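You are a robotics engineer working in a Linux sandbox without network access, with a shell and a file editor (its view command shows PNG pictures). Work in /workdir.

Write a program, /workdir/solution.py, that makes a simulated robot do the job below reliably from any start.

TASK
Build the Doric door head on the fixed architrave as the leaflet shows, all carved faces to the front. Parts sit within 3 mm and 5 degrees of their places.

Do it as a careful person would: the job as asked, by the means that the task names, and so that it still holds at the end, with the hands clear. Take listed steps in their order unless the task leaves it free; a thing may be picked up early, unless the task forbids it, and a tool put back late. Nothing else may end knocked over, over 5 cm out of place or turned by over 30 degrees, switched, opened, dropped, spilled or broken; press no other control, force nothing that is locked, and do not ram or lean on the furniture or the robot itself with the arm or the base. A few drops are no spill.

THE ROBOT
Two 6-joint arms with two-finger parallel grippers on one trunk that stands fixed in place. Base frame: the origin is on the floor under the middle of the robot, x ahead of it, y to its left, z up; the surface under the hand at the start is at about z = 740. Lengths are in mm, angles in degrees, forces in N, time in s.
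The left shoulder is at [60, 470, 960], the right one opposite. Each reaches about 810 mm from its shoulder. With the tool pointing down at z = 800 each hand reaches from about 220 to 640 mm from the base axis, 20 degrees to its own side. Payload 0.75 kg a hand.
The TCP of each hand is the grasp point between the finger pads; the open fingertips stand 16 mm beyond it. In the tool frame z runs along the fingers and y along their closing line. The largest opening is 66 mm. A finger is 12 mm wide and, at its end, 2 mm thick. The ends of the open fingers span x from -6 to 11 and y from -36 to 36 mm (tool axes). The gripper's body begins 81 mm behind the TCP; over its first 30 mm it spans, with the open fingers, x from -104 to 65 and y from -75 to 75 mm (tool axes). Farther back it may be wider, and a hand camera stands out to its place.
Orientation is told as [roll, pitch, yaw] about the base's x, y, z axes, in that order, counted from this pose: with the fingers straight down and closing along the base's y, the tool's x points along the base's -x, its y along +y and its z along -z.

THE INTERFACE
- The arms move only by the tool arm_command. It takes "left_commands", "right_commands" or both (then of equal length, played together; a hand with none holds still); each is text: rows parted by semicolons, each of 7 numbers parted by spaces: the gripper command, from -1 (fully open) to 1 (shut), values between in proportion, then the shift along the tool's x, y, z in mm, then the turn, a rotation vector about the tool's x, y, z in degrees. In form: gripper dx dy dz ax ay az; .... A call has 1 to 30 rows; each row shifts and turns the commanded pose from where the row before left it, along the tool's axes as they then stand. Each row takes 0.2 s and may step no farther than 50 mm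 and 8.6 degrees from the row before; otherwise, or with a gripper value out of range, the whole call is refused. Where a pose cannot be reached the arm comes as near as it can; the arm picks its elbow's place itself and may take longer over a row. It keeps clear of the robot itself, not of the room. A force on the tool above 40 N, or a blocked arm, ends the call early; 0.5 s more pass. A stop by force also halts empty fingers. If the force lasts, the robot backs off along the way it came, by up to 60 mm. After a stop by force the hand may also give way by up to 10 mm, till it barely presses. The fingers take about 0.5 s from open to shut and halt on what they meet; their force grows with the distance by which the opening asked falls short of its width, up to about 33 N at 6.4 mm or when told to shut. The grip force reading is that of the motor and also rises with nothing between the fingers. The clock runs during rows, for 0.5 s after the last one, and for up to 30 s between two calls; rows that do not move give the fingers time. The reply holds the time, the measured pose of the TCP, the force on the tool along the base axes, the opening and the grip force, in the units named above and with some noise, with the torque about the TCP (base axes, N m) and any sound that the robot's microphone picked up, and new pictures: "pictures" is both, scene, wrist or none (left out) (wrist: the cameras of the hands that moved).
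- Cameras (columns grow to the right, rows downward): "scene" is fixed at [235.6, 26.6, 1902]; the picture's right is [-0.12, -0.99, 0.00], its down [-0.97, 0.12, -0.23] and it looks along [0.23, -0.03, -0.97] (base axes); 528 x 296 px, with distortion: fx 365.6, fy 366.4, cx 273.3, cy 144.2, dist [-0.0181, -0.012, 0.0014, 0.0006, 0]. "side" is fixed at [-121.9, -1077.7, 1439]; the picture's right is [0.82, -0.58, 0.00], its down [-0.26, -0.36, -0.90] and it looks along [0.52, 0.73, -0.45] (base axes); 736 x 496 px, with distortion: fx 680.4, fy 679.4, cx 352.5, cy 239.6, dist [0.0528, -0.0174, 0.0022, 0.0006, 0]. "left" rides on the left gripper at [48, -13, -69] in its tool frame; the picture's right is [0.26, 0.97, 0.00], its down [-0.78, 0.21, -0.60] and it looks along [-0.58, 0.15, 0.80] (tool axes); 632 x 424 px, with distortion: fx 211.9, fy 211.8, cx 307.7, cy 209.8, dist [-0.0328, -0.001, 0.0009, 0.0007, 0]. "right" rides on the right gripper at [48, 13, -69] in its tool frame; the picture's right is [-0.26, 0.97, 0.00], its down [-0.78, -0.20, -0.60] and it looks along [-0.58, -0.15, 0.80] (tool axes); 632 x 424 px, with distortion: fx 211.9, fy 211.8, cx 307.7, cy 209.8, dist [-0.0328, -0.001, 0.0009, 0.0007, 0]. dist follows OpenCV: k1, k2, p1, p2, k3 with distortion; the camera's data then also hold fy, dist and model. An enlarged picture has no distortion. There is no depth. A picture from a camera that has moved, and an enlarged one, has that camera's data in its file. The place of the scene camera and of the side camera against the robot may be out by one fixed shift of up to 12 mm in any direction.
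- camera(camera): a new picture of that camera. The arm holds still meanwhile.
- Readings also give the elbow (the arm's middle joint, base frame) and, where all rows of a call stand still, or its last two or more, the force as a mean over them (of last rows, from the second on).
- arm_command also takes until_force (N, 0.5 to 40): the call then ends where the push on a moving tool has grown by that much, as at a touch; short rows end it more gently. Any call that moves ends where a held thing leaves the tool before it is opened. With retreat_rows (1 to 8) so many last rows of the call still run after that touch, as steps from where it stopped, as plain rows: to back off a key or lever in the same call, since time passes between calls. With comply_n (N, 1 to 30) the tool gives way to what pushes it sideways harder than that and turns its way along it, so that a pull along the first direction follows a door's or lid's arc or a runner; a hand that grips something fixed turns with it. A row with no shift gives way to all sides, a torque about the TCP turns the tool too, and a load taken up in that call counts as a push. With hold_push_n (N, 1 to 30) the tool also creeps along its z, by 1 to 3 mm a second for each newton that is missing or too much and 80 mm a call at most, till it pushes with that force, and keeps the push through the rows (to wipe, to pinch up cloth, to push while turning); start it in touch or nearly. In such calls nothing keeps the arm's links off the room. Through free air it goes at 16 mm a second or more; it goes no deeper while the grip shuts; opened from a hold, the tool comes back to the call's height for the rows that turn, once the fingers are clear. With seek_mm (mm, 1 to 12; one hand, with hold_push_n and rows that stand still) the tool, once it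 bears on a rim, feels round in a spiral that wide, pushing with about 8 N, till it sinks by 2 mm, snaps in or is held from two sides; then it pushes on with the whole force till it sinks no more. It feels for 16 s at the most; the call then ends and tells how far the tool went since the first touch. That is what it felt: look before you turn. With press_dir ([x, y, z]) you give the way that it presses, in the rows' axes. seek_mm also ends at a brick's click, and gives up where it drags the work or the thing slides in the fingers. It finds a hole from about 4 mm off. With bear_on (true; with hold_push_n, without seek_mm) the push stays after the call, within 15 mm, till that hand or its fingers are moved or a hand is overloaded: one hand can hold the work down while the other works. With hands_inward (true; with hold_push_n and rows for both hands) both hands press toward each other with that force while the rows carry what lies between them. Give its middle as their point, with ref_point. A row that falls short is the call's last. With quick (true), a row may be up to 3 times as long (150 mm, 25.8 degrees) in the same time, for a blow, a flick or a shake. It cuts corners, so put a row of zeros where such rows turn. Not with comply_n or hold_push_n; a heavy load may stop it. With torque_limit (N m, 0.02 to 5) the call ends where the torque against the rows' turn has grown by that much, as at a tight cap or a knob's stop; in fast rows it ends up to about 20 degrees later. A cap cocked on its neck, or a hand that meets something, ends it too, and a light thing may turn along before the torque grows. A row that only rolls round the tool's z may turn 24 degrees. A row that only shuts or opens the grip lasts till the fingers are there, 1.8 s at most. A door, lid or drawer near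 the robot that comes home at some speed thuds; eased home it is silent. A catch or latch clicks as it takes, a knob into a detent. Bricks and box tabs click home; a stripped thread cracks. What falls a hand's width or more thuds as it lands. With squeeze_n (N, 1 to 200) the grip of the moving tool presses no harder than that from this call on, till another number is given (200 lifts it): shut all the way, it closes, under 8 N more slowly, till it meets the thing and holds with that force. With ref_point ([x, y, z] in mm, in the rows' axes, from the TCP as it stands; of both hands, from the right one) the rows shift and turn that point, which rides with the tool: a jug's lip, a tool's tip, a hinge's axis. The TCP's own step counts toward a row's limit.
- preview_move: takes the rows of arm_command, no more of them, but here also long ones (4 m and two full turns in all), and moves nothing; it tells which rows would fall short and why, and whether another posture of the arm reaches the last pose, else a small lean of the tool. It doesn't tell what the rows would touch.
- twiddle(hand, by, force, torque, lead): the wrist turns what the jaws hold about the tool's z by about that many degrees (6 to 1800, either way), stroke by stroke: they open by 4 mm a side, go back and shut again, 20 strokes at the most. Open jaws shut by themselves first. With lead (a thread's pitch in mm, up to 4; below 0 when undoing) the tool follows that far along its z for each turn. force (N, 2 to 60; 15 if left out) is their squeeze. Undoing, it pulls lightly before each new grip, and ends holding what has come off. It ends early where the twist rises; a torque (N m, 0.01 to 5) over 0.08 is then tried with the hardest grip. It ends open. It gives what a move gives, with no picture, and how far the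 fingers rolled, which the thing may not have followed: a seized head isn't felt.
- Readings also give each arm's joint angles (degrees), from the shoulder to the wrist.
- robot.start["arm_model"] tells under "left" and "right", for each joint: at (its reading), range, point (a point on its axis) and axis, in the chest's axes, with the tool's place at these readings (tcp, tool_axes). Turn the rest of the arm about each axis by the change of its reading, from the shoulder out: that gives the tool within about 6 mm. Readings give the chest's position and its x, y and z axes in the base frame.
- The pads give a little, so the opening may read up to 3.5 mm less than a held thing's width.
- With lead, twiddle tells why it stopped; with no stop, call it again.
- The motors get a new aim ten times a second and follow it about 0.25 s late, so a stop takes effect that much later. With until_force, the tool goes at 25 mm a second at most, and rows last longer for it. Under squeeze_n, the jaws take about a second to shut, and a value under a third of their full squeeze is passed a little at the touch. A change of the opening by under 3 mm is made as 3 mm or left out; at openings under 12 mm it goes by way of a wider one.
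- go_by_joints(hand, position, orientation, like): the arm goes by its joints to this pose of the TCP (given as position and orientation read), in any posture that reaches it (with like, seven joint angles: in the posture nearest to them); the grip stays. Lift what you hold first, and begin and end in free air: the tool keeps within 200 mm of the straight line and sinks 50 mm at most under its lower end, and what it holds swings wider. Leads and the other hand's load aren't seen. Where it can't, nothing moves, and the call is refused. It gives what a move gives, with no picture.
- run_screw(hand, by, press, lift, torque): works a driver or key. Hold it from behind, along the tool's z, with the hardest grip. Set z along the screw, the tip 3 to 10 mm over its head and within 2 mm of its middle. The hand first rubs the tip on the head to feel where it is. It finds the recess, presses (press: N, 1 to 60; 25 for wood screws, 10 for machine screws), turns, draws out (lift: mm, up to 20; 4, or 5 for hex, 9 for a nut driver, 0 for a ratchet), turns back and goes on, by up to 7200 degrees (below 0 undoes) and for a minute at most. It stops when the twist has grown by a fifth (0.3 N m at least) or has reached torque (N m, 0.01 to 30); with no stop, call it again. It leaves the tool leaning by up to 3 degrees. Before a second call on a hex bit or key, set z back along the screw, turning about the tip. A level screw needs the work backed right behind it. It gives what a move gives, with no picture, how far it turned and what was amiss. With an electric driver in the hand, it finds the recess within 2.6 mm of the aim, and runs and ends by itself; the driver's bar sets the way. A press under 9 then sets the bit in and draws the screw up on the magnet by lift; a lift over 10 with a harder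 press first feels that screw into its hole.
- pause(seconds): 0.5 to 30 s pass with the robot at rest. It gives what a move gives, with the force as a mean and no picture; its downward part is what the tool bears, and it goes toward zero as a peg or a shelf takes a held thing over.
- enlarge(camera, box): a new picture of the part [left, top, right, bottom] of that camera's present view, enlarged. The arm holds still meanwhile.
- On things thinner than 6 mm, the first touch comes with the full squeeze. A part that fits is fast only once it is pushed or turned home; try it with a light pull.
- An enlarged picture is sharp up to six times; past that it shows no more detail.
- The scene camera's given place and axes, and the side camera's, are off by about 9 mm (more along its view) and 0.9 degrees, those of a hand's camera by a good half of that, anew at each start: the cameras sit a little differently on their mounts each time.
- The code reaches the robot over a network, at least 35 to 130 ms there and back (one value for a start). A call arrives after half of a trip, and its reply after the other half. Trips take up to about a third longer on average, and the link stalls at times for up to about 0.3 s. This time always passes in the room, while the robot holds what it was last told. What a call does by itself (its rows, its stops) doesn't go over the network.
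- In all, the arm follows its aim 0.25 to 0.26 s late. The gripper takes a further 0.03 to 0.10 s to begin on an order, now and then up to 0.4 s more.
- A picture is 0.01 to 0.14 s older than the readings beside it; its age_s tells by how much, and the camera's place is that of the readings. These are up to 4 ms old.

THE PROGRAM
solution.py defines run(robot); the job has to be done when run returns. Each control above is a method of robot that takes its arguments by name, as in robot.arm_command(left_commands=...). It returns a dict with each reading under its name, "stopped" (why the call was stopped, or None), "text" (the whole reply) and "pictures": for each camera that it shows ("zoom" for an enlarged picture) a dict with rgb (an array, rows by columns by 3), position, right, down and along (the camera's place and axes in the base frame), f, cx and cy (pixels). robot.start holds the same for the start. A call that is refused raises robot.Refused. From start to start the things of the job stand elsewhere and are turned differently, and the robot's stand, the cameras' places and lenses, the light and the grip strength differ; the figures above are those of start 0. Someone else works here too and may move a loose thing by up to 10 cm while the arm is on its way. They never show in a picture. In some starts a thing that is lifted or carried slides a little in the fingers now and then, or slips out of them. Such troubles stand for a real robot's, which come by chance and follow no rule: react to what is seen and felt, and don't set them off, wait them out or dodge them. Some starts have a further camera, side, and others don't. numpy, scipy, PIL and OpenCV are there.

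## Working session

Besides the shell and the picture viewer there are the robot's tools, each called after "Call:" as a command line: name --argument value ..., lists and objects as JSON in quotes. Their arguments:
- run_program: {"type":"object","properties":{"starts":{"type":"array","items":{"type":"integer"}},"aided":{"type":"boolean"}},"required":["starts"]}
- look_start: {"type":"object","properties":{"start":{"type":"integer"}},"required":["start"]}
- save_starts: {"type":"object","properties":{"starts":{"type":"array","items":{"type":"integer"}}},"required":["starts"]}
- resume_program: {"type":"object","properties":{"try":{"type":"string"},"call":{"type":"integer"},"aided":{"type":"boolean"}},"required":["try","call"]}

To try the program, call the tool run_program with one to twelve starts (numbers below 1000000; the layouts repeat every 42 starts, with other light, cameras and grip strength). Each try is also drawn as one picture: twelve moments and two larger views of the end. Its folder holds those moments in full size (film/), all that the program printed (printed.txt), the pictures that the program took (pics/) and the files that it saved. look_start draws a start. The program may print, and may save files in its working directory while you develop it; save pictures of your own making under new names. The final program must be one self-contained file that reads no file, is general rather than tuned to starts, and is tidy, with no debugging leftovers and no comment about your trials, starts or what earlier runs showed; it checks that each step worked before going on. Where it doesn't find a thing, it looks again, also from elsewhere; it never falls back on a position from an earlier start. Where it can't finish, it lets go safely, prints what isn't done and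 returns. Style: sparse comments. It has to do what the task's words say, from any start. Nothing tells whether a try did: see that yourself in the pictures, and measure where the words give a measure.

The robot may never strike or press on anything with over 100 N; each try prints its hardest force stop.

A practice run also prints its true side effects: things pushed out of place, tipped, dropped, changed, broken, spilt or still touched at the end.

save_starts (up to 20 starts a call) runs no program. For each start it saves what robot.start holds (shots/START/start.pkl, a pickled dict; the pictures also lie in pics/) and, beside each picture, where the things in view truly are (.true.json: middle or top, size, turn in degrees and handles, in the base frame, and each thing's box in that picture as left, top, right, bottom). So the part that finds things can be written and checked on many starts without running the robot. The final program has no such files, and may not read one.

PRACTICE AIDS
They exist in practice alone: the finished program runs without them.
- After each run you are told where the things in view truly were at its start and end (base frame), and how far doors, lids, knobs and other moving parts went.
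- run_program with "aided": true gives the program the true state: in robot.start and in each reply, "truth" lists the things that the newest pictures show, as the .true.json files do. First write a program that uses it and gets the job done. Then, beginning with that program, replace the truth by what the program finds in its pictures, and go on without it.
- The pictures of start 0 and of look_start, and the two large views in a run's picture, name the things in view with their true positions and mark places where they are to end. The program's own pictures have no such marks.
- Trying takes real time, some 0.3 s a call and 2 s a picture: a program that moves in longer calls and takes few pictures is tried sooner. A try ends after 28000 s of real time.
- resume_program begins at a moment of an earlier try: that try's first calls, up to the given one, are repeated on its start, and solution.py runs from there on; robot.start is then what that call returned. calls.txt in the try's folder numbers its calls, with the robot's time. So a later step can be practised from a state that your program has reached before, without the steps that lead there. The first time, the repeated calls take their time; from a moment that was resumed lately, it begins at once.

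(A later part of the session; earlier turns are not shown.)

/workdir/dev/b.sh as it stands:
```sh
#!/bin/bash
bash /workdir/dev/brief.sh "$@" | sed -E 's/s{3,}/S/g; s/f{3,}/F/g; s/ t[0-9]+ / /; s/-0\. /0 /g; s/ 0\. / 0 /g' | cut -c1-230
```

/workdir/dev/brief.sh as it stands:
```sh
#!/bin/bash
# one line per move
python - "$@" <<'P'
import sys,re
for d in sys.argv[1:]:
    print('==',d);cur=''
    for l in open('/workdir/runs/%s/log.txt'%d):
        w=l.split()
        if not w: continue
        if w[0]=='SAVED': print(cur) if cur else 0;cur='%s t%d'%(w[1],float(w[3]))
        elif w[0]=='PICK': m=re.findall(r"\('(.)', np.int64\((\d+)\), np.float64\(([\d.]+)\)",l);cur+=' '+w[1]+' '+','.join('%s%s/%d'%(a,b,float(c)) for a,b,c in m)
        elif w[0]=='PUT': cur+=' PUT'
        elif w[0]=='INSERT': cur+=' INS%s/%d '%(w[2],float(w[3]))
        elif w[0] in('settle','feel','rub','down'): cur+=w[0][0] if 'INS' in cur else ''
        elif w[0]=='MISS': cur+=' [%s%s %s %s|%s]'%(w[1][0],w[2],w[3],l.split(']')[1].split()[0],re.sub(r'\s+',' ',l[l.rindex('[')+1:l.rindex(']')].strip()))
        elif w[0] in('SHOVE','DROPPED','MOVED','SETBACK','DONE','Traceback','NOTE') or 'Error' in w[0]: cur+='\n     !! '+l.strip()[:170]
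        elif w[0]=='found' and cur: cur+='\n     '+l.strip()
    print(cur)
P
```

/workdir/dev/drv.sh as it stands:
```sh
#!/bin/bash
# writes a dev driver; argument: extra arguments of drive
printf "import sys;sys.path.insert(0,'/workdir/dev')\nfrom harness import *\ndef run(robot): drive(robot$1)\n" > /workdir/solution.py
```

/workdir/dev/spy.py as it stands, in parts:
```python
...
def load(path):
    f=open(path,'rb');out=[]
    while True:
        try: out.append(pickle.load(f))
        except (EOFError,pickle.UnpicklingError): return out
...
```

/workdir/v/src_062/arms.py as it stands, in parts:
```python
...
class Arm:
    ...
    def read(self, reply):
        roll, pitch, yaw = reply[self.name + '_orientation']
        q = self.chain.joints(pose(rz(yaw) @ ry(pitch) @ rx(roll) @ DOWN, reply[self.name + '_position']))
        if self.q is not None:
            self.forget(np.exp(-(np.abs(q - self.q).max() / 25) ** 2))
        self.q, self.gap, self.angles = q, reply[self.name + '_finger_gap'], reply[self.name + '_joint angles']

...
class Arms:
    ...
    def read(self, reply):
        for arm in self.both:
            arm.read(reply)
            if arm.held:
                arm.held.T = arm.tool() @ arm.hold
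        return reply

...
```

View /workdir/v/a.png

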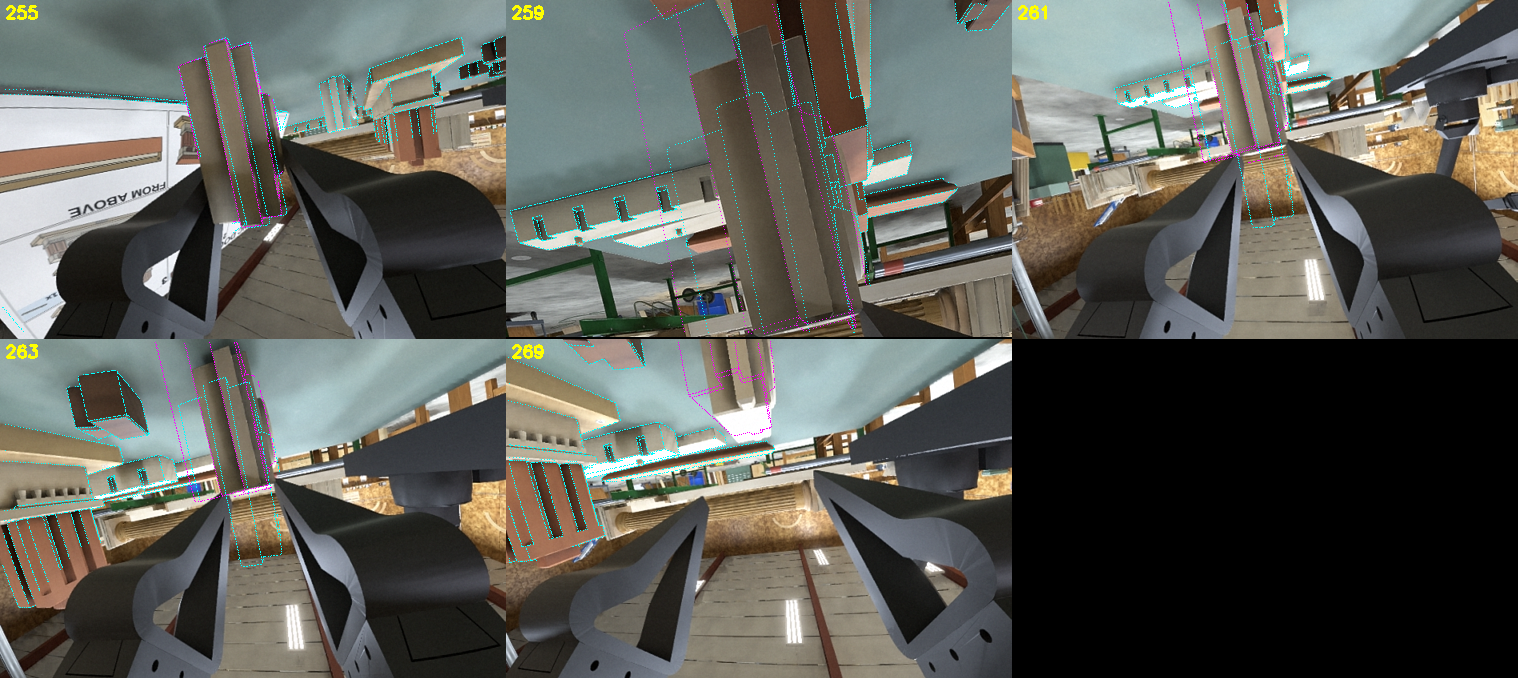

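```bash
cd /workdir && sed -n 1,30p dev/calls.py | cut -c1-200; python - <<'EOF'
import re,glob,pickle,os,numpy as np
for f in sorted(glob.glob('runs/*/log.txt')):
    L=open(f).read().split('\n');d=os.path.dirname(f)
    if not any('held thing left' in l or 'slipped out' in l for l in L) or any('DROPPED' in l for l in L): continue
    try: C=pickle.load(open(d+'/calls.pkl','rb'))
    except Exception as e: continue
    kind=None
    for i,l in enumerate(L):
        if l.startswith('PICK'): kind=l.split()[1];two=l.count('array')>2
        if l.startswith('SETBACK') and ('held thing left' in l) and kind in('band','corona','crown'):
            n=int(l.split()[1]);hand='left' if 'left hand' in l else 'right'
            fnd=[m.strip() for m in L[i:i+60] if 'found '+kind in m or 'still '+kind in m][:2]
            z=None
            try:
                c=C[n-1];r=c[2] if isinstance(c,tuple) else c;z=np.round(r[hand+'_position'])
            except Exception as e: pass
            print(d[5:],n,kind,'two' if two else 'one',z,fnd[-1:] )
EOF
```

```text
import sys;sys.path.insert(0,'/workdir/dev')
from harness import *
L=load('/workdir/runs/%s/calls.pkl'%sys.argv[1]);a,b,h=int(sys.argv[2]),int(sys.argv[3]),sys.argv[4]
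for i in range(a,b+1):
    k,arg,r=L[i]
    if k in('camera','enlarge'): continue
    rows=np.array([[float(x) for x in t.split()] for t in arg.get(h+'_commands','0 0 0 0 0 0 0').split(';')])
    print(i,k[:3],'mm',norm(rows[:,1:4]).round().astype(int)[:10],'p',np.round(r[h+'_position']),'F',np.round(r[h+'_wrist_force']),'q',np.round(r[h+'_joint angles']).astype(int),'gap',r[h+'_finger_gap
022_start11 804 crown one None ['found crown 0.75 [334.8 -30.5 752.9] [  0.    0.  -91.2]']
025_start9 688 corona two None ['still corona 0.51 1.13 0.14']
032_start22 374 band two None ['still band 0.61 1.06 0.16']
048_start45 372 band two None ['still band 0.71 0.85 0.18']
048_start45 716 corona two None ['still corona 0.52 0.26 0.18']
048_start51 359 band two None ['still band 0.54 0.77 0.08']
048_start51 691 corona two None ['still corona 0.47 1.15 0.09']
048_start51 793 crown two None ['still crown 0.71 0.51 0.09']
049_start58 675 crown two None ['still crown 0.71 0.85 0.23']
049_start61 716 crown two None ['still crown 0.73 1.15 0.1']
057_start110 400 band one None ['found band 0.65 [334.3 -25.3 762.5] [  0.1  -0.1 -89.8]']
057_start144 643 corona two None ['still corona 0.56 0.93 0.05']
062_start64 384 band one None ['found band 0.62 [714.9 232.7 762.5] [ 0.1 -0.  -1. ]']
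062_start64 699 corona one None ['found corona 0.61 [365.  -21.8 753.4] [  0.1  -0.  -89.7]']
062_start67 318 band one None ['found band 0.58 [624.  188.3 762.5] [ 0.  -0.   4.9]']
062_start67 706 crown two None ['still crown 0.78 1.03 0.08']
062_start68 404 band two None ['still band 0.71 0.62 0.06']
062_start68 445 band two None ['still band 0.66 1.4 0.1']
062_start69 362 band one None ['found band 0.7 [304.9 -38.6 762.5] [  0.1  -0.  -91. ]']
062_start69 712 crown one None ['found crown 0.44 [614.7 445.1 753. ] [  -0.1    0.1 -170.1]']
065_start73 726 crown two None ['still crown 0.7 1.0 0.17']
065_start86 574 corona two None ['still corona 0.45 0.5 0.09']
065_start86 658 crown one None ['still crown 0.75 0.5 0.12']
065_start86 709 crown two None ['still crown 0.75 0.5 0.12']
065_start95 762 crown two None ['still crown 0.7 0.43 0.15']
```

```bash
cd /workdir && bash dev/drv.sh ",limit=12"
```

```text
(no output)
```

Call:
run_program --starts '[96,97,98,99,100,101,102,103,105,106,107,108]'

```text
start 96: the program ran to its end; ended at 1599 s after 938 calls; force stops 0; side effects: none; picture: runs/066_start96/film.png
truly, at the start (base frame, mm): grooved triglyph middle [384.0, -230.0, 779.0], turned -109.0 degrees; grooved triglyph middle [381.0, -361.0, 779.0], turned -57.0 degrees; grooved triglyph middle [523.0, -328.0, 779.0], turned -74.0 degrees; grooved triglyph middle [575.0, -428.0, 779.0], turned -83.0 degrees; rosette panel middle [617.0, -304.0, 773.0], turned -70.0 degrees; rosette panel middle [653.0, -408.0, 773.0], turned -87.0 degrees; rosette panel middle [679.0, -290.0, 773.0], turned -90.0 degrees; slotted dentil band middle [612.0, 246.0, 762.0], turned -1.0 degrees; dovetailed dentil middle [361.0, 64.0, 751.0], turned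 -86.0 degrees; dovetailed dentil middle [511.0, 63.0, 751.0], turned -111.0 degrees; dovetailed dentil middle [443.0, 116.0, 751.0], turned -66.0 degrees; dovetailed dentil middle [448.0, 50.0, 751.0], turned -87.0 degrees; dovetailed dentil middle [413.0, -53.0, 751.0], turned -98.0 degrees; dovetailed dentil middle [490.0, -81.0, 751.0], turned -106.0 degrees; dovetailed dentil middle [343.0, -83.0, 751.0], turned -116.0 degrees; dovetailed dentil middle [487.0, -223.0, 751.0], turned -120.0 degrees
truly, at the end (base frame, mm): grooved triglyph middle [570.0, -77.0, 837.0], turned -90.0 degrees; grooved triglyph middle [570.0, 37.0, 837.0], turned -90.0 degrees; grooved triglyph middle [570.0, 151.0, 837.0], turned -90.0 degrees; grooved triglyph middle [570.0, -191.0, 837.0], turned -90.0 degrees; rosette panel middle [571.0, -134.0, 831.0], turned -90.0 degrees; rosette panel middle [571.0, -20.0, 831.0], turned -90.0 degrees; rosette panel middle [570.0, 94.0, 831.0], turned -90.0 degrees; slotted dentil band middle [569.0, -20.0, 886.0], turned -90.0 degrees; dovetailed dentil middle [543.0, 105.0, 888.0], turned -90.0 degrees; dovetailed dentil middle [543.0, 5.0, 888.0], turned -90.0 degrees; dovetailed dentil middle [543.0, 155.0, 888.0], turned -90.0 degrees; dovetailed dentil middle [543.0, 55.0, 888.0], turned -90.0 degrees; dovetailed dentil middle [543.0, -145.0, 888.0], turned -90.0 degrees; dovetailed dentil middle [543.0, -45.0, 888.0], turned -90.0 degrees; dovetailed dentil middle [543.0, -195.0, 888.0], turned -90.0 degrees; dovetailed dentil middle [543.0, -95.0, 888.0], turned -90.0 degrees
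Setback: a move was stopped: stopped in row 9 (left hand): the held thing left the tool; the commanded pose is now the measured one
Setback: a dentil is missing
Setback: the triglyph did not stay where it was put
Setback: the dentil is not where it was
Setback: the dentil is not where it was
The door head is built.

start 97: the program ran to its end; ended at 1203 s after 818 calls; force stops 0; side effects: none; picture: runs/066_start97/film.png
truly, at the start (base frame, mm): grooved triglyph middle [468.0, -329.0, 779.0], turned -86.0 degrees; grooved triglyph middle [460.0, -470.0, 779.0], turned -96.0 degrees; grooved triglyph middle [529.0, -302.0, 779.0], turned -84.0 degrees; grooved triglyph middle [532.0, -459.0, 779.0], turned -117.0 degrees; rosette panel middle [649.0, -254.0, 773.0], turned -76.0 degrees; rosette panel middle [620.0, -394.0, 773.0], turned -73.0 degrees; rosette panel middle [706.0, -362.0, 773.0], turned -93.0 degrees; slotted dentil band middle [720.0, 237.0, 762.0], turned 3.0 degrees; dovetailed dentil middle [364.0, 153.0, 751.0], turned -63.0 degrees; dovetailed dentil middle [407.0, 95.0, 751.0], turned -72.0 degrees; dovetailed dentil middle [485.0, 146.0, 751.0], turned -77.0 degrees; dovetailed dentil middle [488.0, 38.0, 751.0], turned -83.0 degrees; dovetailed dentil middle [514.0, -104.0, 751.0], turned -126.0 degrees; dovetailed dentil middle [391.0, 0.0, 751.0], turned -95.0 degrees; dovetailed dentil middle [434.0, -111.0, 751.0], turned -136.0 degrees; dovetailed dentil middle [450.0, -265.0, 751.0], turned -89.0 degrees
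truly, at the end (base frame, mm): grooved triglyph middle [570.0, 151.0, 837.0], turned -90.0 degrees; grooved triglyph middle [570.0, 37.0, 837.0], turned -90.0 degrees; grooved triglyph middle [570.0, -191.0, 837.0], turned -90.0 degrees; grooved triglyph middle [570.0, -77.0, 837.0], turned -90.0 degrees; rosette panel middle [571.0, -134.0, 831.0], turned -90.0 degrees; rosette panel middle [570.0, -20.0, 831.0], turned -90.0 degrees; rosette panel middle [570.0, 94.0, 831.0], turned -90.0 degrees; slotted dentil band middle [569.0, -21.0, 886.0], turned -90.0 degrees; dovetailed dentil middle [543.0, 154.0, 888.0], turned -90.0 degrees; dovetailed dentil middle [543.0, -46.0, 888.0], turned -90.0 degrees; dovetailed dentil middle [543.0, 54.0, 888.0], turned -90.0 degrees; dovetailed dentil middle [543.0, 104.0, 888.0], turned -90.0 degrees; dovetailed dentil middle [543.0, 4.0, 888.0], turned -90.0 degrees; dovetailed dentil middle [543.0, -96.0, 888.0], turned -90.0 degrees; dovetailed dentil middle [543.0, -196.0, 888.0], turned -90.0 degrees; dovetailed dentil middle [543.0, -146.0, 888.0], turned -90.0 degrees
Setback: the triglyph is not where it was
Setback: a move was stopped: stopped in row 7 (left hand): the held thing left the tool; the commanded pose is now the measured one
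Setback: a move was stopped: stopped in row 16 (left hand): the held thing left the tool; the commanded pose is now the measured one
The door head is built.

start 98: the program ran to its end; ended at 1129 s after 755 calls; force stops 0; side effects: none; picture: runs/066_start98/film.png
truly, at the start (base frame, mm): grooved triglyph middle [387.0, -195.0, 779.0], turned -89.0 degrees; grooved triglyph middle [438.0, -396.0, 779.0], turned -125.0 degrees; grooved triglyph middle [641.0, -247.0, 779.0], turned -62.0 degrees; grooved triglyph middle [614.0, -451.0, 779.0], turned -69.0 degrees; rosette panel middle [633.0, -335.0, 773.0], turned -109.0 degrees; rosette panel middle [684.0, -464.0, 773.0], turned -90.0 degrees; rosette panel middle [703.0, -354.0, 773.0], turned -94.0 degrees; slotted dentil band middle [558.0, 257.0, 762.0], turned -1.0 degrees; dovetailed dentil middle [414.0, 191.0, 751.0], turned -49.0 degrees; dovetailed dentil middle [509.0, 27.0, 751.0], turned -130.0 degrees; dovetailed dentil middle [449.0, 86.0, 751.0], turned -118.0 degrees; dovetailed dentil middle [513.0, -69.0, 751.0], turned -77.0 degrees; dovetailed dentil middle [416.0, -8.0, 751.0], turned -108.0 degrees; dovetailed dentil middle [460.0, -90.0, 751.0], turned -53.0 degrees; dovetailed dentil middle [380.0, -75.0, 751.0], turned -124.0 degrees; dovetailed dentil middle [466.0, -218.0, 751.0], turned -92.0 degrees
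truly, at the end (base frame, mm): grooved triglyph middle [570.0, -77.0, 837.0], turned -90.0 degrees; grooved triglyph middle [570.0, 151.0, 837.0], turned -90.0 degrees; grooved triglyph middle [570.0, -191.0, 837.0], turned -90.0 degrees; grooved triglyph middle [570.0, 37.0, 837.0], turned -90.0 degrees; rosette panel middle [571.0, -134.0, 831.0], turned -90.0 degrees; rosette panel middle [570.0, -20.0, 831.0], turned -90.0 degrees; rosette panel middle [570.0, 94.0, 831.0], turned -90.0 degrees; slotted dentil band middle [569.0, -19.0, 886.0], turned -90.0 degrees; dovetailed dentil middle [542.0, 56.0, 888.0], turned -90.0 degrees; dovetailed dentil middle [543.0, 106.0, 888.0], turned -90.0 degrees; dovetailed dentil middle [543.0, 156.0, 888.0], turned -90.0 degrees; dovetailed dentil middle [542.0, -44.0, 888.0], turned -90.0 degrees; dovetailed dentil middle [543.0, -94.0, 888.0], turned -90.0 degrees; dovetailed dentil middle [543.0, -144.0, 888.0], turned -90.0 degrees; dovetailed dentil middle [543.0, 6.0, 888.0], turned -90.0 degrees; dovetailed dentil middle [543.0, -194.0, 888.0], turned -90.0 degrees
Setback: a part has been moved
The door head is built.

start 99: the program ran to its end; ended at 1163 s after 728 calls; force stops 0; side effects: none; picture: runs/066_start99/film.png
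truly, at the start (base frame, mm): grooved triglyph middle [368.0, -327.0, 779.0], turned -94.0 degrees; grooved triglyph middle [371.0, -457.0, 779.0], turned -91.0 degrees; grooved triglyph middle [453.0, -426.0, 779.0], turned -112.0 degrees; grooved triglyph middle [552.0, -458.0, 779.0], turned -95.0 degrees; rosette panel middle [673.0, -357.0, 773.0], turned -68.0 degrees; rosette panel middle [620.0, -461.0, 773.0], turned -77.0 degrees; rosette panel middle [700.0, -516.0, 773.0], turned -96.0 degrees; slotted dentil band middle [646.0, 154.0, 762.0], turned 2.0 degrees; dovetailed dentil middle [371.0, -25.0, 751.0], turned -119.0 degrees; dovetailed dentil middle [489.0, 69.0, 751.0], turned -65.0 degrees; dovetailed dentil middle [477.0, 17.0, 751.0], turned -60.0 degrees; dovetailed dentil middle [447.0, -48.0, 751.0], turned -43.0 degrees; dovetailed dentil middle [513.0, -198.0, 751.0], turned -76.0 degrees; dovetailed dentil middle [394.0, -100.0, 751.0], turned -89.0 degrees; dovetailed dentil middle [431.0, -205.0, 751.0], turned -78.0 degrees; dovetailed dentil middle [464.0, -355.0, 751.0], turned -83.0 degrees
truly, at the end (base frame, mm): grooved triglyph middle [570.0, -291.0, 837.0], turned -90.0 degrees; grooved triglyph middle [570.0, 51.0, 837.0], turned -90.0 degrees; grooved triglyph middle [570.0, -63.0, 837.0], turned -90.0 degrees; grooved triglyph middle [570.0, -177.0, 837.0], turned -90.0 degrees; rosette panel middle [571.0, -235.0, 831.0], turned -90.0 degrees; rosette panel middle [571.0, -120.0, 831.0], turned -90.0 degrees; rosette panel middle [571.0, -6.0, 831.0], turned -90.0 degrees; slotted dentil band middle [570.0, -120.0, 886.0], turned -90.0 degrees; dovetailed dentil middle [544.0, 55.0, 888.0], turned -90.0 degrees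; dovetailed dentil middle [544.0, 5.0, 888.0], turned -90.0 degrees; dovetailed dentil middle [544.0, -95.0, 888.0], turned -90.0 degrees; dovetailed dentil middle [544.0, -195.0, 888.0], turned -90.0 degrees; dovetailed dentil middle [544.0, -45.0, 888.0], turned -90.0 degrees; dovetailed dentil middle [544.0, -245.0, 888.0], turned -90.0 degrees; dovetailed dentil middle [544.0, -145.0, 888.0], turned -90.0 degrees; dovetailed dentil middle [544.0, -295.0, 888.0], turned -90.0 degrees
Setback: there is no way for the left hand
The door head is built.

start 100: the program ran to its end; ended at 1072 s after 687 calls; force stops 0; side effects: none; picture: runs/066_start100/film.png
truly, at the start (base frame, mm): grooved triglyph middle [384.0, -341.0, 779.0], turned -66.0 degrees; grooved triglyph middle [439.0, -489.0, 779.0], turned -62.0 degrees; grooved triglyph middle [496.0, -387.0, 779.0], turned -93.0 degrees; grooved triglyph middle [528.0, -561.0, 779.0], turned -89.0 degrees; rosette panel middle [683.0, -310.0, 773.0], turned -123.0 degrees; rosette panel middle [618.0, -527.0, 773.0], turned -85.0 degrees; rosette panel middle [620.0, -413.0, 773.0], turned -78.0 degrees; slotted dentil band middle [706.0, 150.0, 762.0], turned 0.0 degrees; dovetailed dentil middle [370.0, -17.0, 751.0], turned -81.0 degrees; dovetailed dentil middle [508.0, -89.0, 751.0], turned -110.0 degrees; dovetailed dentil middle [378.0, -122.0, 751.0], turned -95.0 degrees; dovetailed dentil middle [480.0, -34.0, 751.0], turned -48.0 degrees; dovetailed dentil middle [509.0, -186.0, 751.0], turned -114.0 degrees; dovetailed dentil middle [444.0, -196.0, 751.0], turned -95.0 degrees; dovetailed dentil middle [345.0, -172.0, 751.0], turned -107.0 degrees; dovetailed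 dentil middle [461.0, -315.0, 751.0], turned -55.0 degrees
truly, at the end (base frame, mm): grooved triglyph middle [570.0, 51.0, 837.0], turned -90.0 degrees; grooved triglyph middle [570.0, -63.0, 837.0], turned -90.0 degrees; grooved triglyph middle [570.0, -177.0, 837.0], turned -90.0 degrees; grooved triglyph middle [570.0, -291.0, 837.0], turned -90.0 degrees; rosette panel middle [571.0, -7.0, 831.0], turned -90.0 degrees; rosette panel middle [570.0, -121.0, 831.0], turned -90.0 degrees; rosette panel middle [570.0, -235.0, 831.0], turned -90.0 degrees; slotted dentil band middle [569.0, -120.0, 886.0], turned -90.0 degrees; dovetailed dentil middle [543.0, 55.0, 888.0], turned -90.0 degrees; dovetailed dentil middle [543.0, -45.0, 888.0], turned -90.0 degrees; dovetailed dentil middle [543.0, -245.0, 888.0], turned -90.0 degrees; dovetailed dentil middle [543.0, -195.0, 888.0], turned -90.0 degrees; dovetailed dentil middle [543.0, 5.0, 888.0], turned -90.0 degrees; dovetailed dentil middle [543.0, -295.0, 888.0], turned -90.0 degrees; dovetailed dentil middle [543.0, -145.0, 888.0], turned -90.0 degrees; dovetailed dentil middle [543.0, -95.0, 888.0], turned -90.0 degrees
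The door head is built.

start 101: the program ran to its end; ended at 1153 s after 744 calls; force stops 0; side effects: none; picture: runs/066_start101/film.png
truly, at the start (base frame, mm): grooved triglyph middle [450.0, -318.0, 779.0], turned -102.0 degrees; grooved triglyph middle [363.0, -425.0, 779.0], turned -108.0 degrees; grooved triglyph middle [563.0, -319.0, 779.0], turned -83.0 degrees; grooved triglyph middle [550.0, -460.0, 779.0], turned -115.0 degrees; rosette panel middle [645.0, -229.0, 773.0], turned -118.0 degrees; rosette panel middle [634.0, -372.0, 773.0], turned -92.0 degrees; rosette panel middle [693.0, -393.0, 773.0], turned -100.0 degrees; slotted dentil band middle [731.0, 250.0, 762.0], turned -6.0 degrees; dovetailed dentil middle [335.0, 67.0, 751.0], turned -71.0 degrees; dovetailed dentil middle [493.0, 132.0, 751.0], turned -123.0 degrees; dovetailed dentil middle [501.0, 6.0, 751.0], turned -115.0 degrees; dovetailed dentil middle [402.0, -23.0, 751.0], turned -104.0 degrees; dovetailed dentil middle [512.0, -80.0, 751.0], turned -103.0 degrees; dovetailed dentil middle [427.0, -93.0, 751.0], turned -64.0 degrees; dovetailed dentil middle [511.0, -191.0, 751.0], turned -124.0 degrees; dovetailed dentil middle [376.0, -204.0, 751.0], turned -83.0 degrees
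truly, at the end (base frame, mm): grooved triglyph middle [570.0, -77.0, 837.0], turned -90.0 degrees; grooved triglyph middle [570.0, 37.0, 837.0], turned -90.0 degrees; grooved triglyph middle [570.0, 151.0, 837.0], turned -90.0 degrees; grooved triglyph middle [570.0, -191.0, 837.0], turned -90.0 degrees; rosette panel middle [570.0, -21.0, 831.0], turned -90.0 degrees; rosette panel middle [570.0, -134.0, 831.0], turned -90.0 degrees; rosette panel middle [571.0, 94.0, 831.0], turned -90.0 degrees; slotted dentil band middle [569.0, -21.0, 886.0], turned -90.0 degrees; dovetailed dentil middle [543.0, 104.0, 888.0], turned -90.0 degrees; dovetailed dentil middle [543.0, 154.0, 888.0], turned -90.0 degrees; dovetailed dentil middle [543.0, 54.0, 888.0], turned -90.0 degrees; dovetailed dentil middle [543.0, -96.0, 888.0], turned -90.0 degrees; dovetailed dentil middle [543.0, -46.0, 888.0], turned -90.0 degrees; dovetailed dentil middle [543.0, -196.0, 888.0], turned -90.0 degrees; dovetailed dentil middle [543.0, 4.0, 888.0], turned -90.0 degrees; dovetailed dentil middle [543.0, -146.0, 888.0], turned -90.0 degrees
The door head is built.

start 102: the program ran to its end; ended at 1151 s after 735 calls; force stops 0; side effects: none; picture: runs/066_start102/film.png
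truly, at the start (base frame, mm): grooved triglyph middle [373.0, -311.0, 779.0], turned -56.0 degrees; grooved triglyph middle [442.0, -413.0, 779.0], turned -65.0 degrees; grooved triglyph middle [543.0, -308.0, 779.0], turned -128.0 degrees; grooved triglyph middle [517.0, -433.0, 779.0], turned -103.0 degrees; rosette panel middle [717.0, -220.0, 773.0], turned -88.0 degrees; rosette panel middle [627.0, -320.0, 773.0], turned -72.0 degrees; rosette panel middle [723.0, -375.0, 773.0], turned -91.0 degrees; slotted dentil band middle [578.0, 265.0, 762.0], turned -1.0 degrees; dovetailed dentil middle [368.0, 112.0, 751.0], turned -123.0 degrees; dovetailed dentil middle [494.0, 145.0, 751.0], turned -90.0 degrees; dovetailed dentil middle [472.0, 72.0, 751.0], turned -88.0 degrees; dovetailed dentil middle [515.0, -10.0, 751.0], turned -80.0 degrees; dovetailed dentil middle [452.0, -12.0, 751.0], turned -72.0 degrees; dovetailed dentil middle [500.0, -99.0, 751.0], turned -100.0 degrees; dovetailed dentil middle [431.0, -121.0, 751.0], turned -116.0 degrees; dovetailed dentil middle [375.0, -177.0, 751.0], turned -90.0 degrees
truly, at the end (base frame, mm): grooved triglyph middle [570.0, 151.0, 837.0], turned -90.0 degrees; grooved triglyph middle [570.0, 37.0, 837.0], turned -90.0 degrees; grooved triglyph middle [570.0, -77.0, 837.0], turned -90.0 degrees; grooved triglyph middle [570.0, -191.0, 837.0], turned -90.0 degrees; rosette panel middle [570.0, 94.0, 831.0], turned -90.0 degrees; rosette panel middle [570.0, -134.0, 831.0], turned -90.0 degrees; rosette panel middle [570.0, -20.0, 831.0], turned -90.0 degrees; slotted dentil band middle [568.0, -21.0, 886.0], turned -90.0 degrees; dovetailed dentil middle [543.0, 154.0, 888.0], turned -90.0 degrees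; dovetailed dentil middle [543.0, 54.0, 888.0], turned -90.0 degrees; dovetailed dentil middle [543.0, 104.0, 888.0], turned -90.0 degrees; dovetailed dentil middle [543.0, 4.0, 888.0], turned -90.0 degrees; dovetailed dentil middle [542.0, -146.0, 888.0], turned -90.0 degrees; dovetailed dentil middle [543.0, -46.0, 888.0], turned -90.0 degrees; dovetailed dentil middle [543.0, -196.0, 888.0], turned -90.0 degrees; dovetailed dentil middle [542.0, -96.0, 888.0], turned -90.0 degrees
The door head is built.

start 103: the program ran to its end; ended at 1160 s after 756 calls; force stops 0; side effects: none; picture: runs/066_start103/film.png
truly, at the start (base frame, mm): grooved triglyph middle [377.0, -287.0, 779.0], turned -74.0 degrees; grooved triglyph middle [440.0, -320.0, 779.0], turned -92.0 degrees; grooved triglyph middle [556.0, -327.0, 779.0], turned -128.0 degrees; grooved triglyph middle [585.0, -434.0, 779.0], turned -80.0 degrees; rosette panel middle [627.0, -264.0, 773.0], turned -85.0 degrees; rosette panel middle [654.0, -433.0, 773.0], turned -98.0 degrees; rosette panel middle [700.0, -264.0, 773.0], turned -46.0 degrees; slotted dentil band middle [598.0, 250.0, 762.0], turned -2.0 degrees; dovetailed dentil middle [388.0, 180.0, 751.0], turned -107.0 degrees; dovetailed dentil middle [362.0, 60.0, 751.0], turned -68.0 degrees; dovetailed dentil middle [400.0, -30.0, 751.0], turned -89.0 degrees; dovetailed dentil middle [464.0, 86.0, 751.0], turned -93.0 degrees; dovetailed dentil middle [453.0, -22.0, 751.0], turned -63.0 degrees; dovetailed dentil middle [472.0, -82.0, 751.0], turned -55.0 degrees; dovetailed dentil middle [389.0, -178.0, 751.0], turned -125.0 degrees; dovetailed dentil middle [507.0, -222.0, 751.0], turned -116.0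 degrees
truly, at the end (base frame, mm): grooved triglyph middle [570.0, 151.0, 837.0], turned -90.0 degrees; grooved triglyph middle [570.0, 37.0, 837.0], turned -90.0 degrees; grooved triglyph middle [570.0, -77.0, 837.0], turned -90.0 degrees; grooved triglyph middle [570.0, -191.0, 837.0], turned -90.0 degrees; rosette panel middle [570.0, -20.0, 831.0], turned -90.0 degrees; rosette panel middle [570.0, -135.0, 831.0], turned -90.0 degrees; rosette panel middle [571.0, 94.0, 831.0], turned -90.0 degrees; slotted dentil band middle [569.0, -20.0, 886.0], turned -90.0 degrees; dovetailed dentil middle [543.0, 155.0, 888.0], turned -90.0 degrees; dovetailed dentil middle [543.0, 105.0, 888.0], turned -90.0 degrees; dovetailed dentil middle [543.0, 5.0, 888.0], turned -90.0 degrees; dovetailed dentil middle [543.0, 55.0, 888.0], turned -90.0 degrees; dovetailed dentil middle [543.0, -195.0, 888.0], turned -90.0 degrees; dovetailed dentil middle [543.0, -95.0, 888.0], turned -90.0 degrees; dovetailed dentil middle [543.0, -145.0, 888.0], turned -90.0 degrees; dovetailed dentil middle [543.0, -45.0, 888.0], turned -90.0 degrees
The door head is built.

start 105: the program ran to its end; ended at 1341 s after 871 calls; force stops 0; side effects: none; picture: runs/066_start105/film.png
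truly, at the start (base frame, mm): grooved triglyph middle [365.0, -257.0, 779.0], turned -124.0 degrees; grooved triglyph middle [462.0, -472.0, 779.0], turned -127.0 degrees; grooved triglyph middle [522.0, -336.0, 779.0], turned -99.0 degrees; grooved triglyph middle [680.0, -372.0, 779.0], turned -113.0 degrees; rosette panel middle [602.0, -305.0, 773.0], turned -86.0 degrees; rosette panel middle [610.0, -457.0, 773.0], turned -94.0 degrees; rosette panel middle [692.0, -263.0, 773.0], turned -58.0 degrees; slotted dentil band middle [649.0, 257.0, 762.0], turned -3.0 degrees; dovetailed dentil middle [406.0, 110.0, 751.0], turned -87.0 degrees; dovetailed dentil middle [479.0, 185.0, 751.0], turned -63.0 degrees; dovetailed dentil middle [489.0, 79.0, 751.0], turned -100.0 degrees; dovetailed dentil middle [507.0, 28.0, 751.0], turned -82.0 degrees; dovetailed dentil middle [425.0, -52.0, 751.0], turned -74.0 degrees; dovetailed dentil middle [477.0, -106.0, 751.0], turned -57.0 degrees; dovetailed dentil middle [504.0, -50.0, 751.0], turned -124.0 degrees; dovetailed dentil middle [409.0, -189.0, 751.0], turned -73.0 degrees
truly, at the end (base frame, mm): grooved triglyph middle [570.0, -191.0, 837.0], turned -90.0 degrees; grooved triglyph middle [570.0, 151.0, 837.0], turned -90.0 degrees; grooved triglyph middle [570.0, 37.0, 837.0], turned -90.0 degrees; grooved triglyph middle [570.0, -77.0, 837.0], turned -90.0 degrees; rosette panel middle [571.0, -135.0, 831.0], turned -90.0 degrees; rosette panel middle [571.0, 94.0, 831.0], turned -90.0 degrees; rosette panel middle [570.0, -20.0, 831.0], turned -90.0 degrees; slotted dentil band middle [569.0, -21.0, 886.0], turned -90.0 degrees; dovetailed dentil middle [543.0, 54.0, 888.0], turned -90.0 degrees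; dovetailed dentil middle [543.0, 154.0, 888.0], turned -90.0 degrees; dovetailed dentil middle [543.0, 104.0, 888.0], turned -90.0 degrees; dovetailed dentil middle [543.0, -46.0, 888.0], turned -90.0 degrees; dovetailed dentil middle [543.0, -196.0, 888.0], turned -90.0 degrees; dovetailed dentil middle [543.0, -96.0, 888.0], turned -90.0 degrees; dovetailed dentil middle [543.0, 4.0, 888.0], turned -90.0 degrees; dovetailed dentil middle [543.0, -146.0, 888.0], turned -90.0 degrees
Setback: the triglyph is not where it was
Setback: the panel cannot be seated as it is held
Setback: a move was stopped: stopped in row 9 (right hand): the held thing left the tool; the commanded pose is now the measured one
The door head is built.

start 106: the program ran to its end; ended at 1121 s after 735 calls; force stops 0; side effects: none; picture: runs/066_start106/film.png
truly, at the start (base frame, mm): grooved triglyph middle [383.0, -246.0, 779.0], turned -54.0 degrees; grooved triglyph middle [429.0, -414.0, 779.0], turned -129.0 degrees; grooved triglyph middle [473.0, -300.0, 779.0], turned -70.0 degrees; grooved triglyph middle [509.0, -467.0, 779.0], turned -82.0 degrees; rosette panel middle [607.0, -320.0, 773.0], turned -93.0 degrees; rosette panel middle [644.0, -436.0, 773.0], turned -101.0 degrees; rosette panel middle [667.0, -274.0, 773.0], turned -92.0 degrees; slotted dentil band middle [733.0, 238.0, 762.0], turned 1.0 degrees; dovetailed dentil middle [385.0, 192.0, 751.0], turned -90.0 degrees; dovetailed dentil middle [379.0, 78.0, 751.0], turned -83.0 degrees; dovetailed dentil middle [431.0, 92.0, 751.0], turned -66.0 degrees; dovetailed dentil middle [404.0, -49.0, 751.0], turned -112.0 degrees; dovetailed dentil middle [496.0, 47.0, 751.0],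 turned -109.0 degrees; dovetailed dentil middle [487.0, -7.0, 751.0], turned -107.0 degrees; dovetailed dentil middle [457.0, -108.0, 751.0], turned -66.0 degrees; dovetailed dentil middle [488.0, -228.0, 751.0], turned -59.0 degrees
truly, at the end (base frame, mm): grooved triglyph middle [570.0, 37.0, 837.0], turned -90.0 degrees; grooved triglyph middle [570.0, -77.0, 837.0], turned -90.0 degrees; grooved triglyph middle [570.0, -191.0, 837.0], turned -90.0 degrees; grooved triglyph middle [570.0, 151.0, 837.0], turned -90.0 degrees; rosette panel middle [570.0, -135.0, 831.0], turned -90.0 degrees; rosette panel middle [570.0, -21.0, 831.0], turned -90.0 degrees; rosette panel middle [571.0, 94.0, 831.0], turned -90.0 degrees; slotted dentil band middle [569.0, -21.0, 886.0], turned -90.0 degrees; dovetailed dentil middle [543.0, 154.0, 888.0], turned -90.0 degrees; dovetailed dentil middle [544.0, -46.0, 888.0], turned -90.0 degrees; dovetailed dentil middle [543.0, 104.0, 888.0], turned -90.0 degrees; dovetailed dentil middle [543.0, -96.0, 888.0], turned -90.0 degrees; dovetailed dentil middle [543.0, 54.0, 888.0], turned -90.0 degrees; dovetailed dentil middle [543.0, 4.0, 888.0], turned -90.0 degrees; dovetailed dentil middle [544.0, -196.0, 888.0], turned -90.0 degrees; dovetailed dentil middle [544.0, -146.0, 888.0], turned -90.0 degrees
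The door head is built.

start 107: the program ran to its end; ended at 1189 s after 779 calls; force stops 0; side effects: none; picture: runs/066_start107/film.png
truly, at the start (base frame, mm): grooved triglyph middle [379.0, -302.0, 779.0], turned -100.0 degrees; grooved triglyph middle [441.0, -434.0, 779.0], turned -94.0 degrees; grooved triglyph middle [532.0, -285.0, 779.0], turned -69.0 degrees; grooved triglyph middle [561.0, -455.0, 779.0], turned -91.0 degrees; rosette panel middle [632.0, -272.0, 773.0], turned -109.0 degrees; rosette panel middle [626.0, -415.0, 773.0], turned -111.0 degrees; rosette panel middle [702.0, -372.0, 773.0], turned -82.0 degrees; slotted dentil band middle [693.0, 228.0, 762.0], turned -8.0 degrees; dovetailed dentil middle [353.0, 88.0, 751.0], turned -89.0 degrees; dovetailed dentil middle [394.0, 25.0, 751.0], turned -89.0 degrees; dovetailed dentil middle [497.0, 110.0, 751.0], turned -107.0 degrees; dovetailed dentil middle [493.0, 0.0, 751.0], turned -102.0 degrees; dovetailed dentil middle [401.0, -23.0, 751.0], turned -74.0 degrees; dovetailed dentil middle [496.0, -82.0, 751.0], turned -65.0 degrees; dovetailed dentil middle [352.0, -91.0, 751.0], turned -99.0 degrees; dovetailed dentil middle [462.0, -171.0, 751.0], turned -104.0 degrees
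truly, at the end (base frame, mm): grooved triglyph middle [570.0, -77.0, 837.0], turned -90.0 degrees; grooved triglyph middle [570.0, 151.0, 837.0], turned -90.0 degrees; grooved triglyph middle [570.0, 37.0, 837.0], turned -90.0 degrees; grooved triglyph middle [570.0, -191.0, 837.0], turned -90.0 degrees; rosette panel middle [571.0, -135.0, 831.0], turned -90.0 degrees; rosette panel middle [571.0, -21.0, 831.0], turned -90.0 degrees; rosette panel middle [571.0, 94.0, 831.0], turned -90.0 degrees; slotted dentil band middle [569.0, -21.0, 886.0], turned -90.0 degrees; dovetailed dentil middle [543.0, 154.0, 888.0], turned -90.0 degrees; dovetailed dentil middle [543.0, -196.0, 888.0], turned -90.0 degrees; dovetailed dentil middle [543.0, 54.0, 888.0], turned -90.0 degrees; dovetailed dentil middle [543.0, 4.0, 888.0], turned -90.0 degrees; dovetailed dentil middle [543.0, 104.0, 888.0], turned -90.0 degrees; dovetailed dentil middle [543.0, -46.0, 888.0], turned -90.0 degrees; dovetailed dentil middle [543.0, -146.0, 888.0], turned -90.0 degrees; dovetailed dentil middle [543.0, -96.0, 888.0], turned -90.0 degrees
The door head is built.

start 108: the program ran to its end; ended at 1272 s after 791 calls; force stops 0; side effects: none; picture: runs/066_start108/film.png
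truly, at the start (base frame, mm): grooved triglyph middle [363.0, -238.0, 779.0], turned -97.0 degrees; grooved triglyph middle [373.0, -377.0, 779.0], turned -112.0 degrees; grooved triglyph middle [487.0, -301.0, 779.0], turned -79.0 degrees; grooved triglyph middle [507.0, -425.0, 779.0], turned -93.0 degrees; rosette panel middle [634.0, -296.0, 773.0], turned -94.0 degrees; rosette panel middle [631.0, -416.0, 773.0], turned -101.0 degrees; rosette panel middle [693.0, -312.0, 773.0], turned -79.0 degrees; slotted dentil band middle [767.0, 237.0, 762.0], turned -2.0 degrees; dovetailed dentil middle [426.0, 211.0, 751.0], turned -115.0 degrees; dovetailed dentil middle [344.0, 21.0, 751.0], turned -125.0 degrees; dovetailed dentil middle [461.0, 134.0, 751.0], turned -83.0 degrees; dovetailed dentil middle [427.0, 15.0, 751.0], turned -106.0 degrees; dovetailed dentil middle [488.0, 54.0, 751.0], turned -72.0 degrees; dovetailed dentil middle [483.0, -80.0, 751.0], turned -85.0 degrees; dovetailed dentil middle [396.0, -40.0, 751.0], turned -136.0 degrees; dovetailed dentil middle [444.0, -183.0, 751.0], turned -67.0 degrees
truly, at the end (base frame, mm): grooved triglyph middle [570.0, -77.0, 837.0], turned -90.0 degrees; grooved triglyph middle [570.0, 37.0, 837.0], turned -90.0 degrees; grooved triglyph middle [570.0, -191.0, 837.0], turned -90.0 degrees; grooved triglyph middle [570.0, 151.0, 837.0], turned -90.0 degrees; rosette panel middle [571.0, -135.0, 831.0], turned -90.0 degrees; rosette panel middle [571.0, -21.0, 831.0], turned -90.0 degrees; rosette panel middle [571.0, 94.0, 831.0], turned -90.0 degrees; slotted dentil band middle [569.0, -20.0, 886.0], turned -90.0 degrees; dovetailed dentil middle [543.0, 155.0, 888.0], turned -90.0 degrees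; dovetailed dentil middle [543.0, 105.0, 888.0], turned -90.0 degrees; dovetailed dentil middle [543.0, 55.0, 888.0], turned -90.0 degrees; dovetailed dentil middle [543.0, 5.0, 888.0], turned -90.0 degrees; dovetailed dentil middle [543.0, -45.0, 888.0], turned -90.0 degrees; dovetailed dentil middle [543.0, -95.0, 888.0], turned -90.0 degrees; dovetailed dentil middle [543.0, -195.0, 888.0], turned -90.0 degrees; dovetailed dentil middle [543.0, -145.0, 888.0], turned -90.0 degrees
Setback: a move was stopped: stopped in row 6 (left hand): the held thing left the tool; the commanded pose is now the measured one
The door head is built.
```

```bash
cd /workdir && ls && ls v | tail -30 && cat dev/build.py && wc -l src/* && bash dev/b.sh 066_start96 | head -120
```

```text
dev
mont.py
ortho.py
pics
runs
shots
solution.py
src
start0
tops
v
top_048_start42.jpg
top_048_start43.jpg
top_048_start44.jpg
top_048_start45.jpg
top_048_start46.jpg
top_048_start47.jpg
top_048_start48.jpg
top_048_start49.jpg
top_048_start50.jpg
top_048_start51.jpg
top_049_start52.jpg
top_049_start53.jpg
top_049_start54.jpg
top_049_start55.jpg
top_049_start56.jpg
top_049_start58.jpg
top_049_start59.jpg
top_049_start60.jpg
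top_049_start61.jpg
top_049_start91.jpg
top_056_start104.jpg
top_056_start110.jpg
top_056_start127.jpg
top_056_start144.jpg
top_056_start146.jpg
top_056_start148.jpg
top_056_start149.jpg
top_056_start153.jpg
top_056_start197.jpg
top_056_start229.jpg
import re
out,imports=[],[]
for m in 'geometry shapes vision arms overhead planning world handling job'.split():
    lines=[]
    for l in open('/workdir/src/%s.py'%m).read().split('\n'):
        if l.endswith('#D') or re.match(r'from \w+ import \*',l): continue
        if m!='geometry' and re.match(r'(from|import) ',l): imports.append(l);continue
        lines.append(l)
    out.append('\n'.join(lines).strip('\n'))
s='\n\n\n'.join(out)+'\n'
s=s.replace('from scipy.spatial import','\n'.join(imports+['from scipy.spatial import']),1)
s=open('/workdir/src/header.txt').read()+s
open('/workdir/solution.py','w').write(s);compile(s,'solution.py','exec');print(s.count('\n'),'lines')
assert 'note(' not in s.replace('denote','') and 'keep(' not in s
      0 src/__pycache__
    196 src/arms.py
    148 src/geometry.py
    397 src/handling.py
      5 src/header.txt
    406 src/job.py
      7 src/notes.py
    179 src/overhead.py
    255 src/planning.py
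    215 src/shapes.py
    234 src/vision.py
    295 src/world.py
   2337 totalwc: src/__pycache__: Is a directory
```

```bash
cd /workdir && ls runs | tail -30; cat dev/b.sh; cat runs/066_start96/printed.txt | cut -c1-200 | head -150
```

```text
062_start69
062_start70
062_start71
062_start72
063_start63
064_start64
065_start73
065_start84
065_start85
065_start86
065_start87
065_start88
065_start89
065_start90
065_start92
065_start93
065_start94
065_start95
066_start100
066_start101
066_start102
066_start103
066_start105
066_start106
066_start107
066_start108
066_start96
066_start97
066_start98
066_start99
#!/bin/bash
bash /workdir/dev/brief.sh "$@" | sed -E 's/s{3,}/S/g; s/f{3,}/F/g; s/ t[0-9]+ / /; s/-0\. /0 /g; s/ 0\. / 0 /g' | cut -c1-230
Setback: a move was stopped: stopped in row 9 (left hand): the held thing left the tool; the commanded pose is now the measured one
Setback: a dentil is missing
Setback: the triglyph did not stay where it was put
Setback: the dentil is not where it was
Setback: the dentil is not where it was
The door head is built.
```

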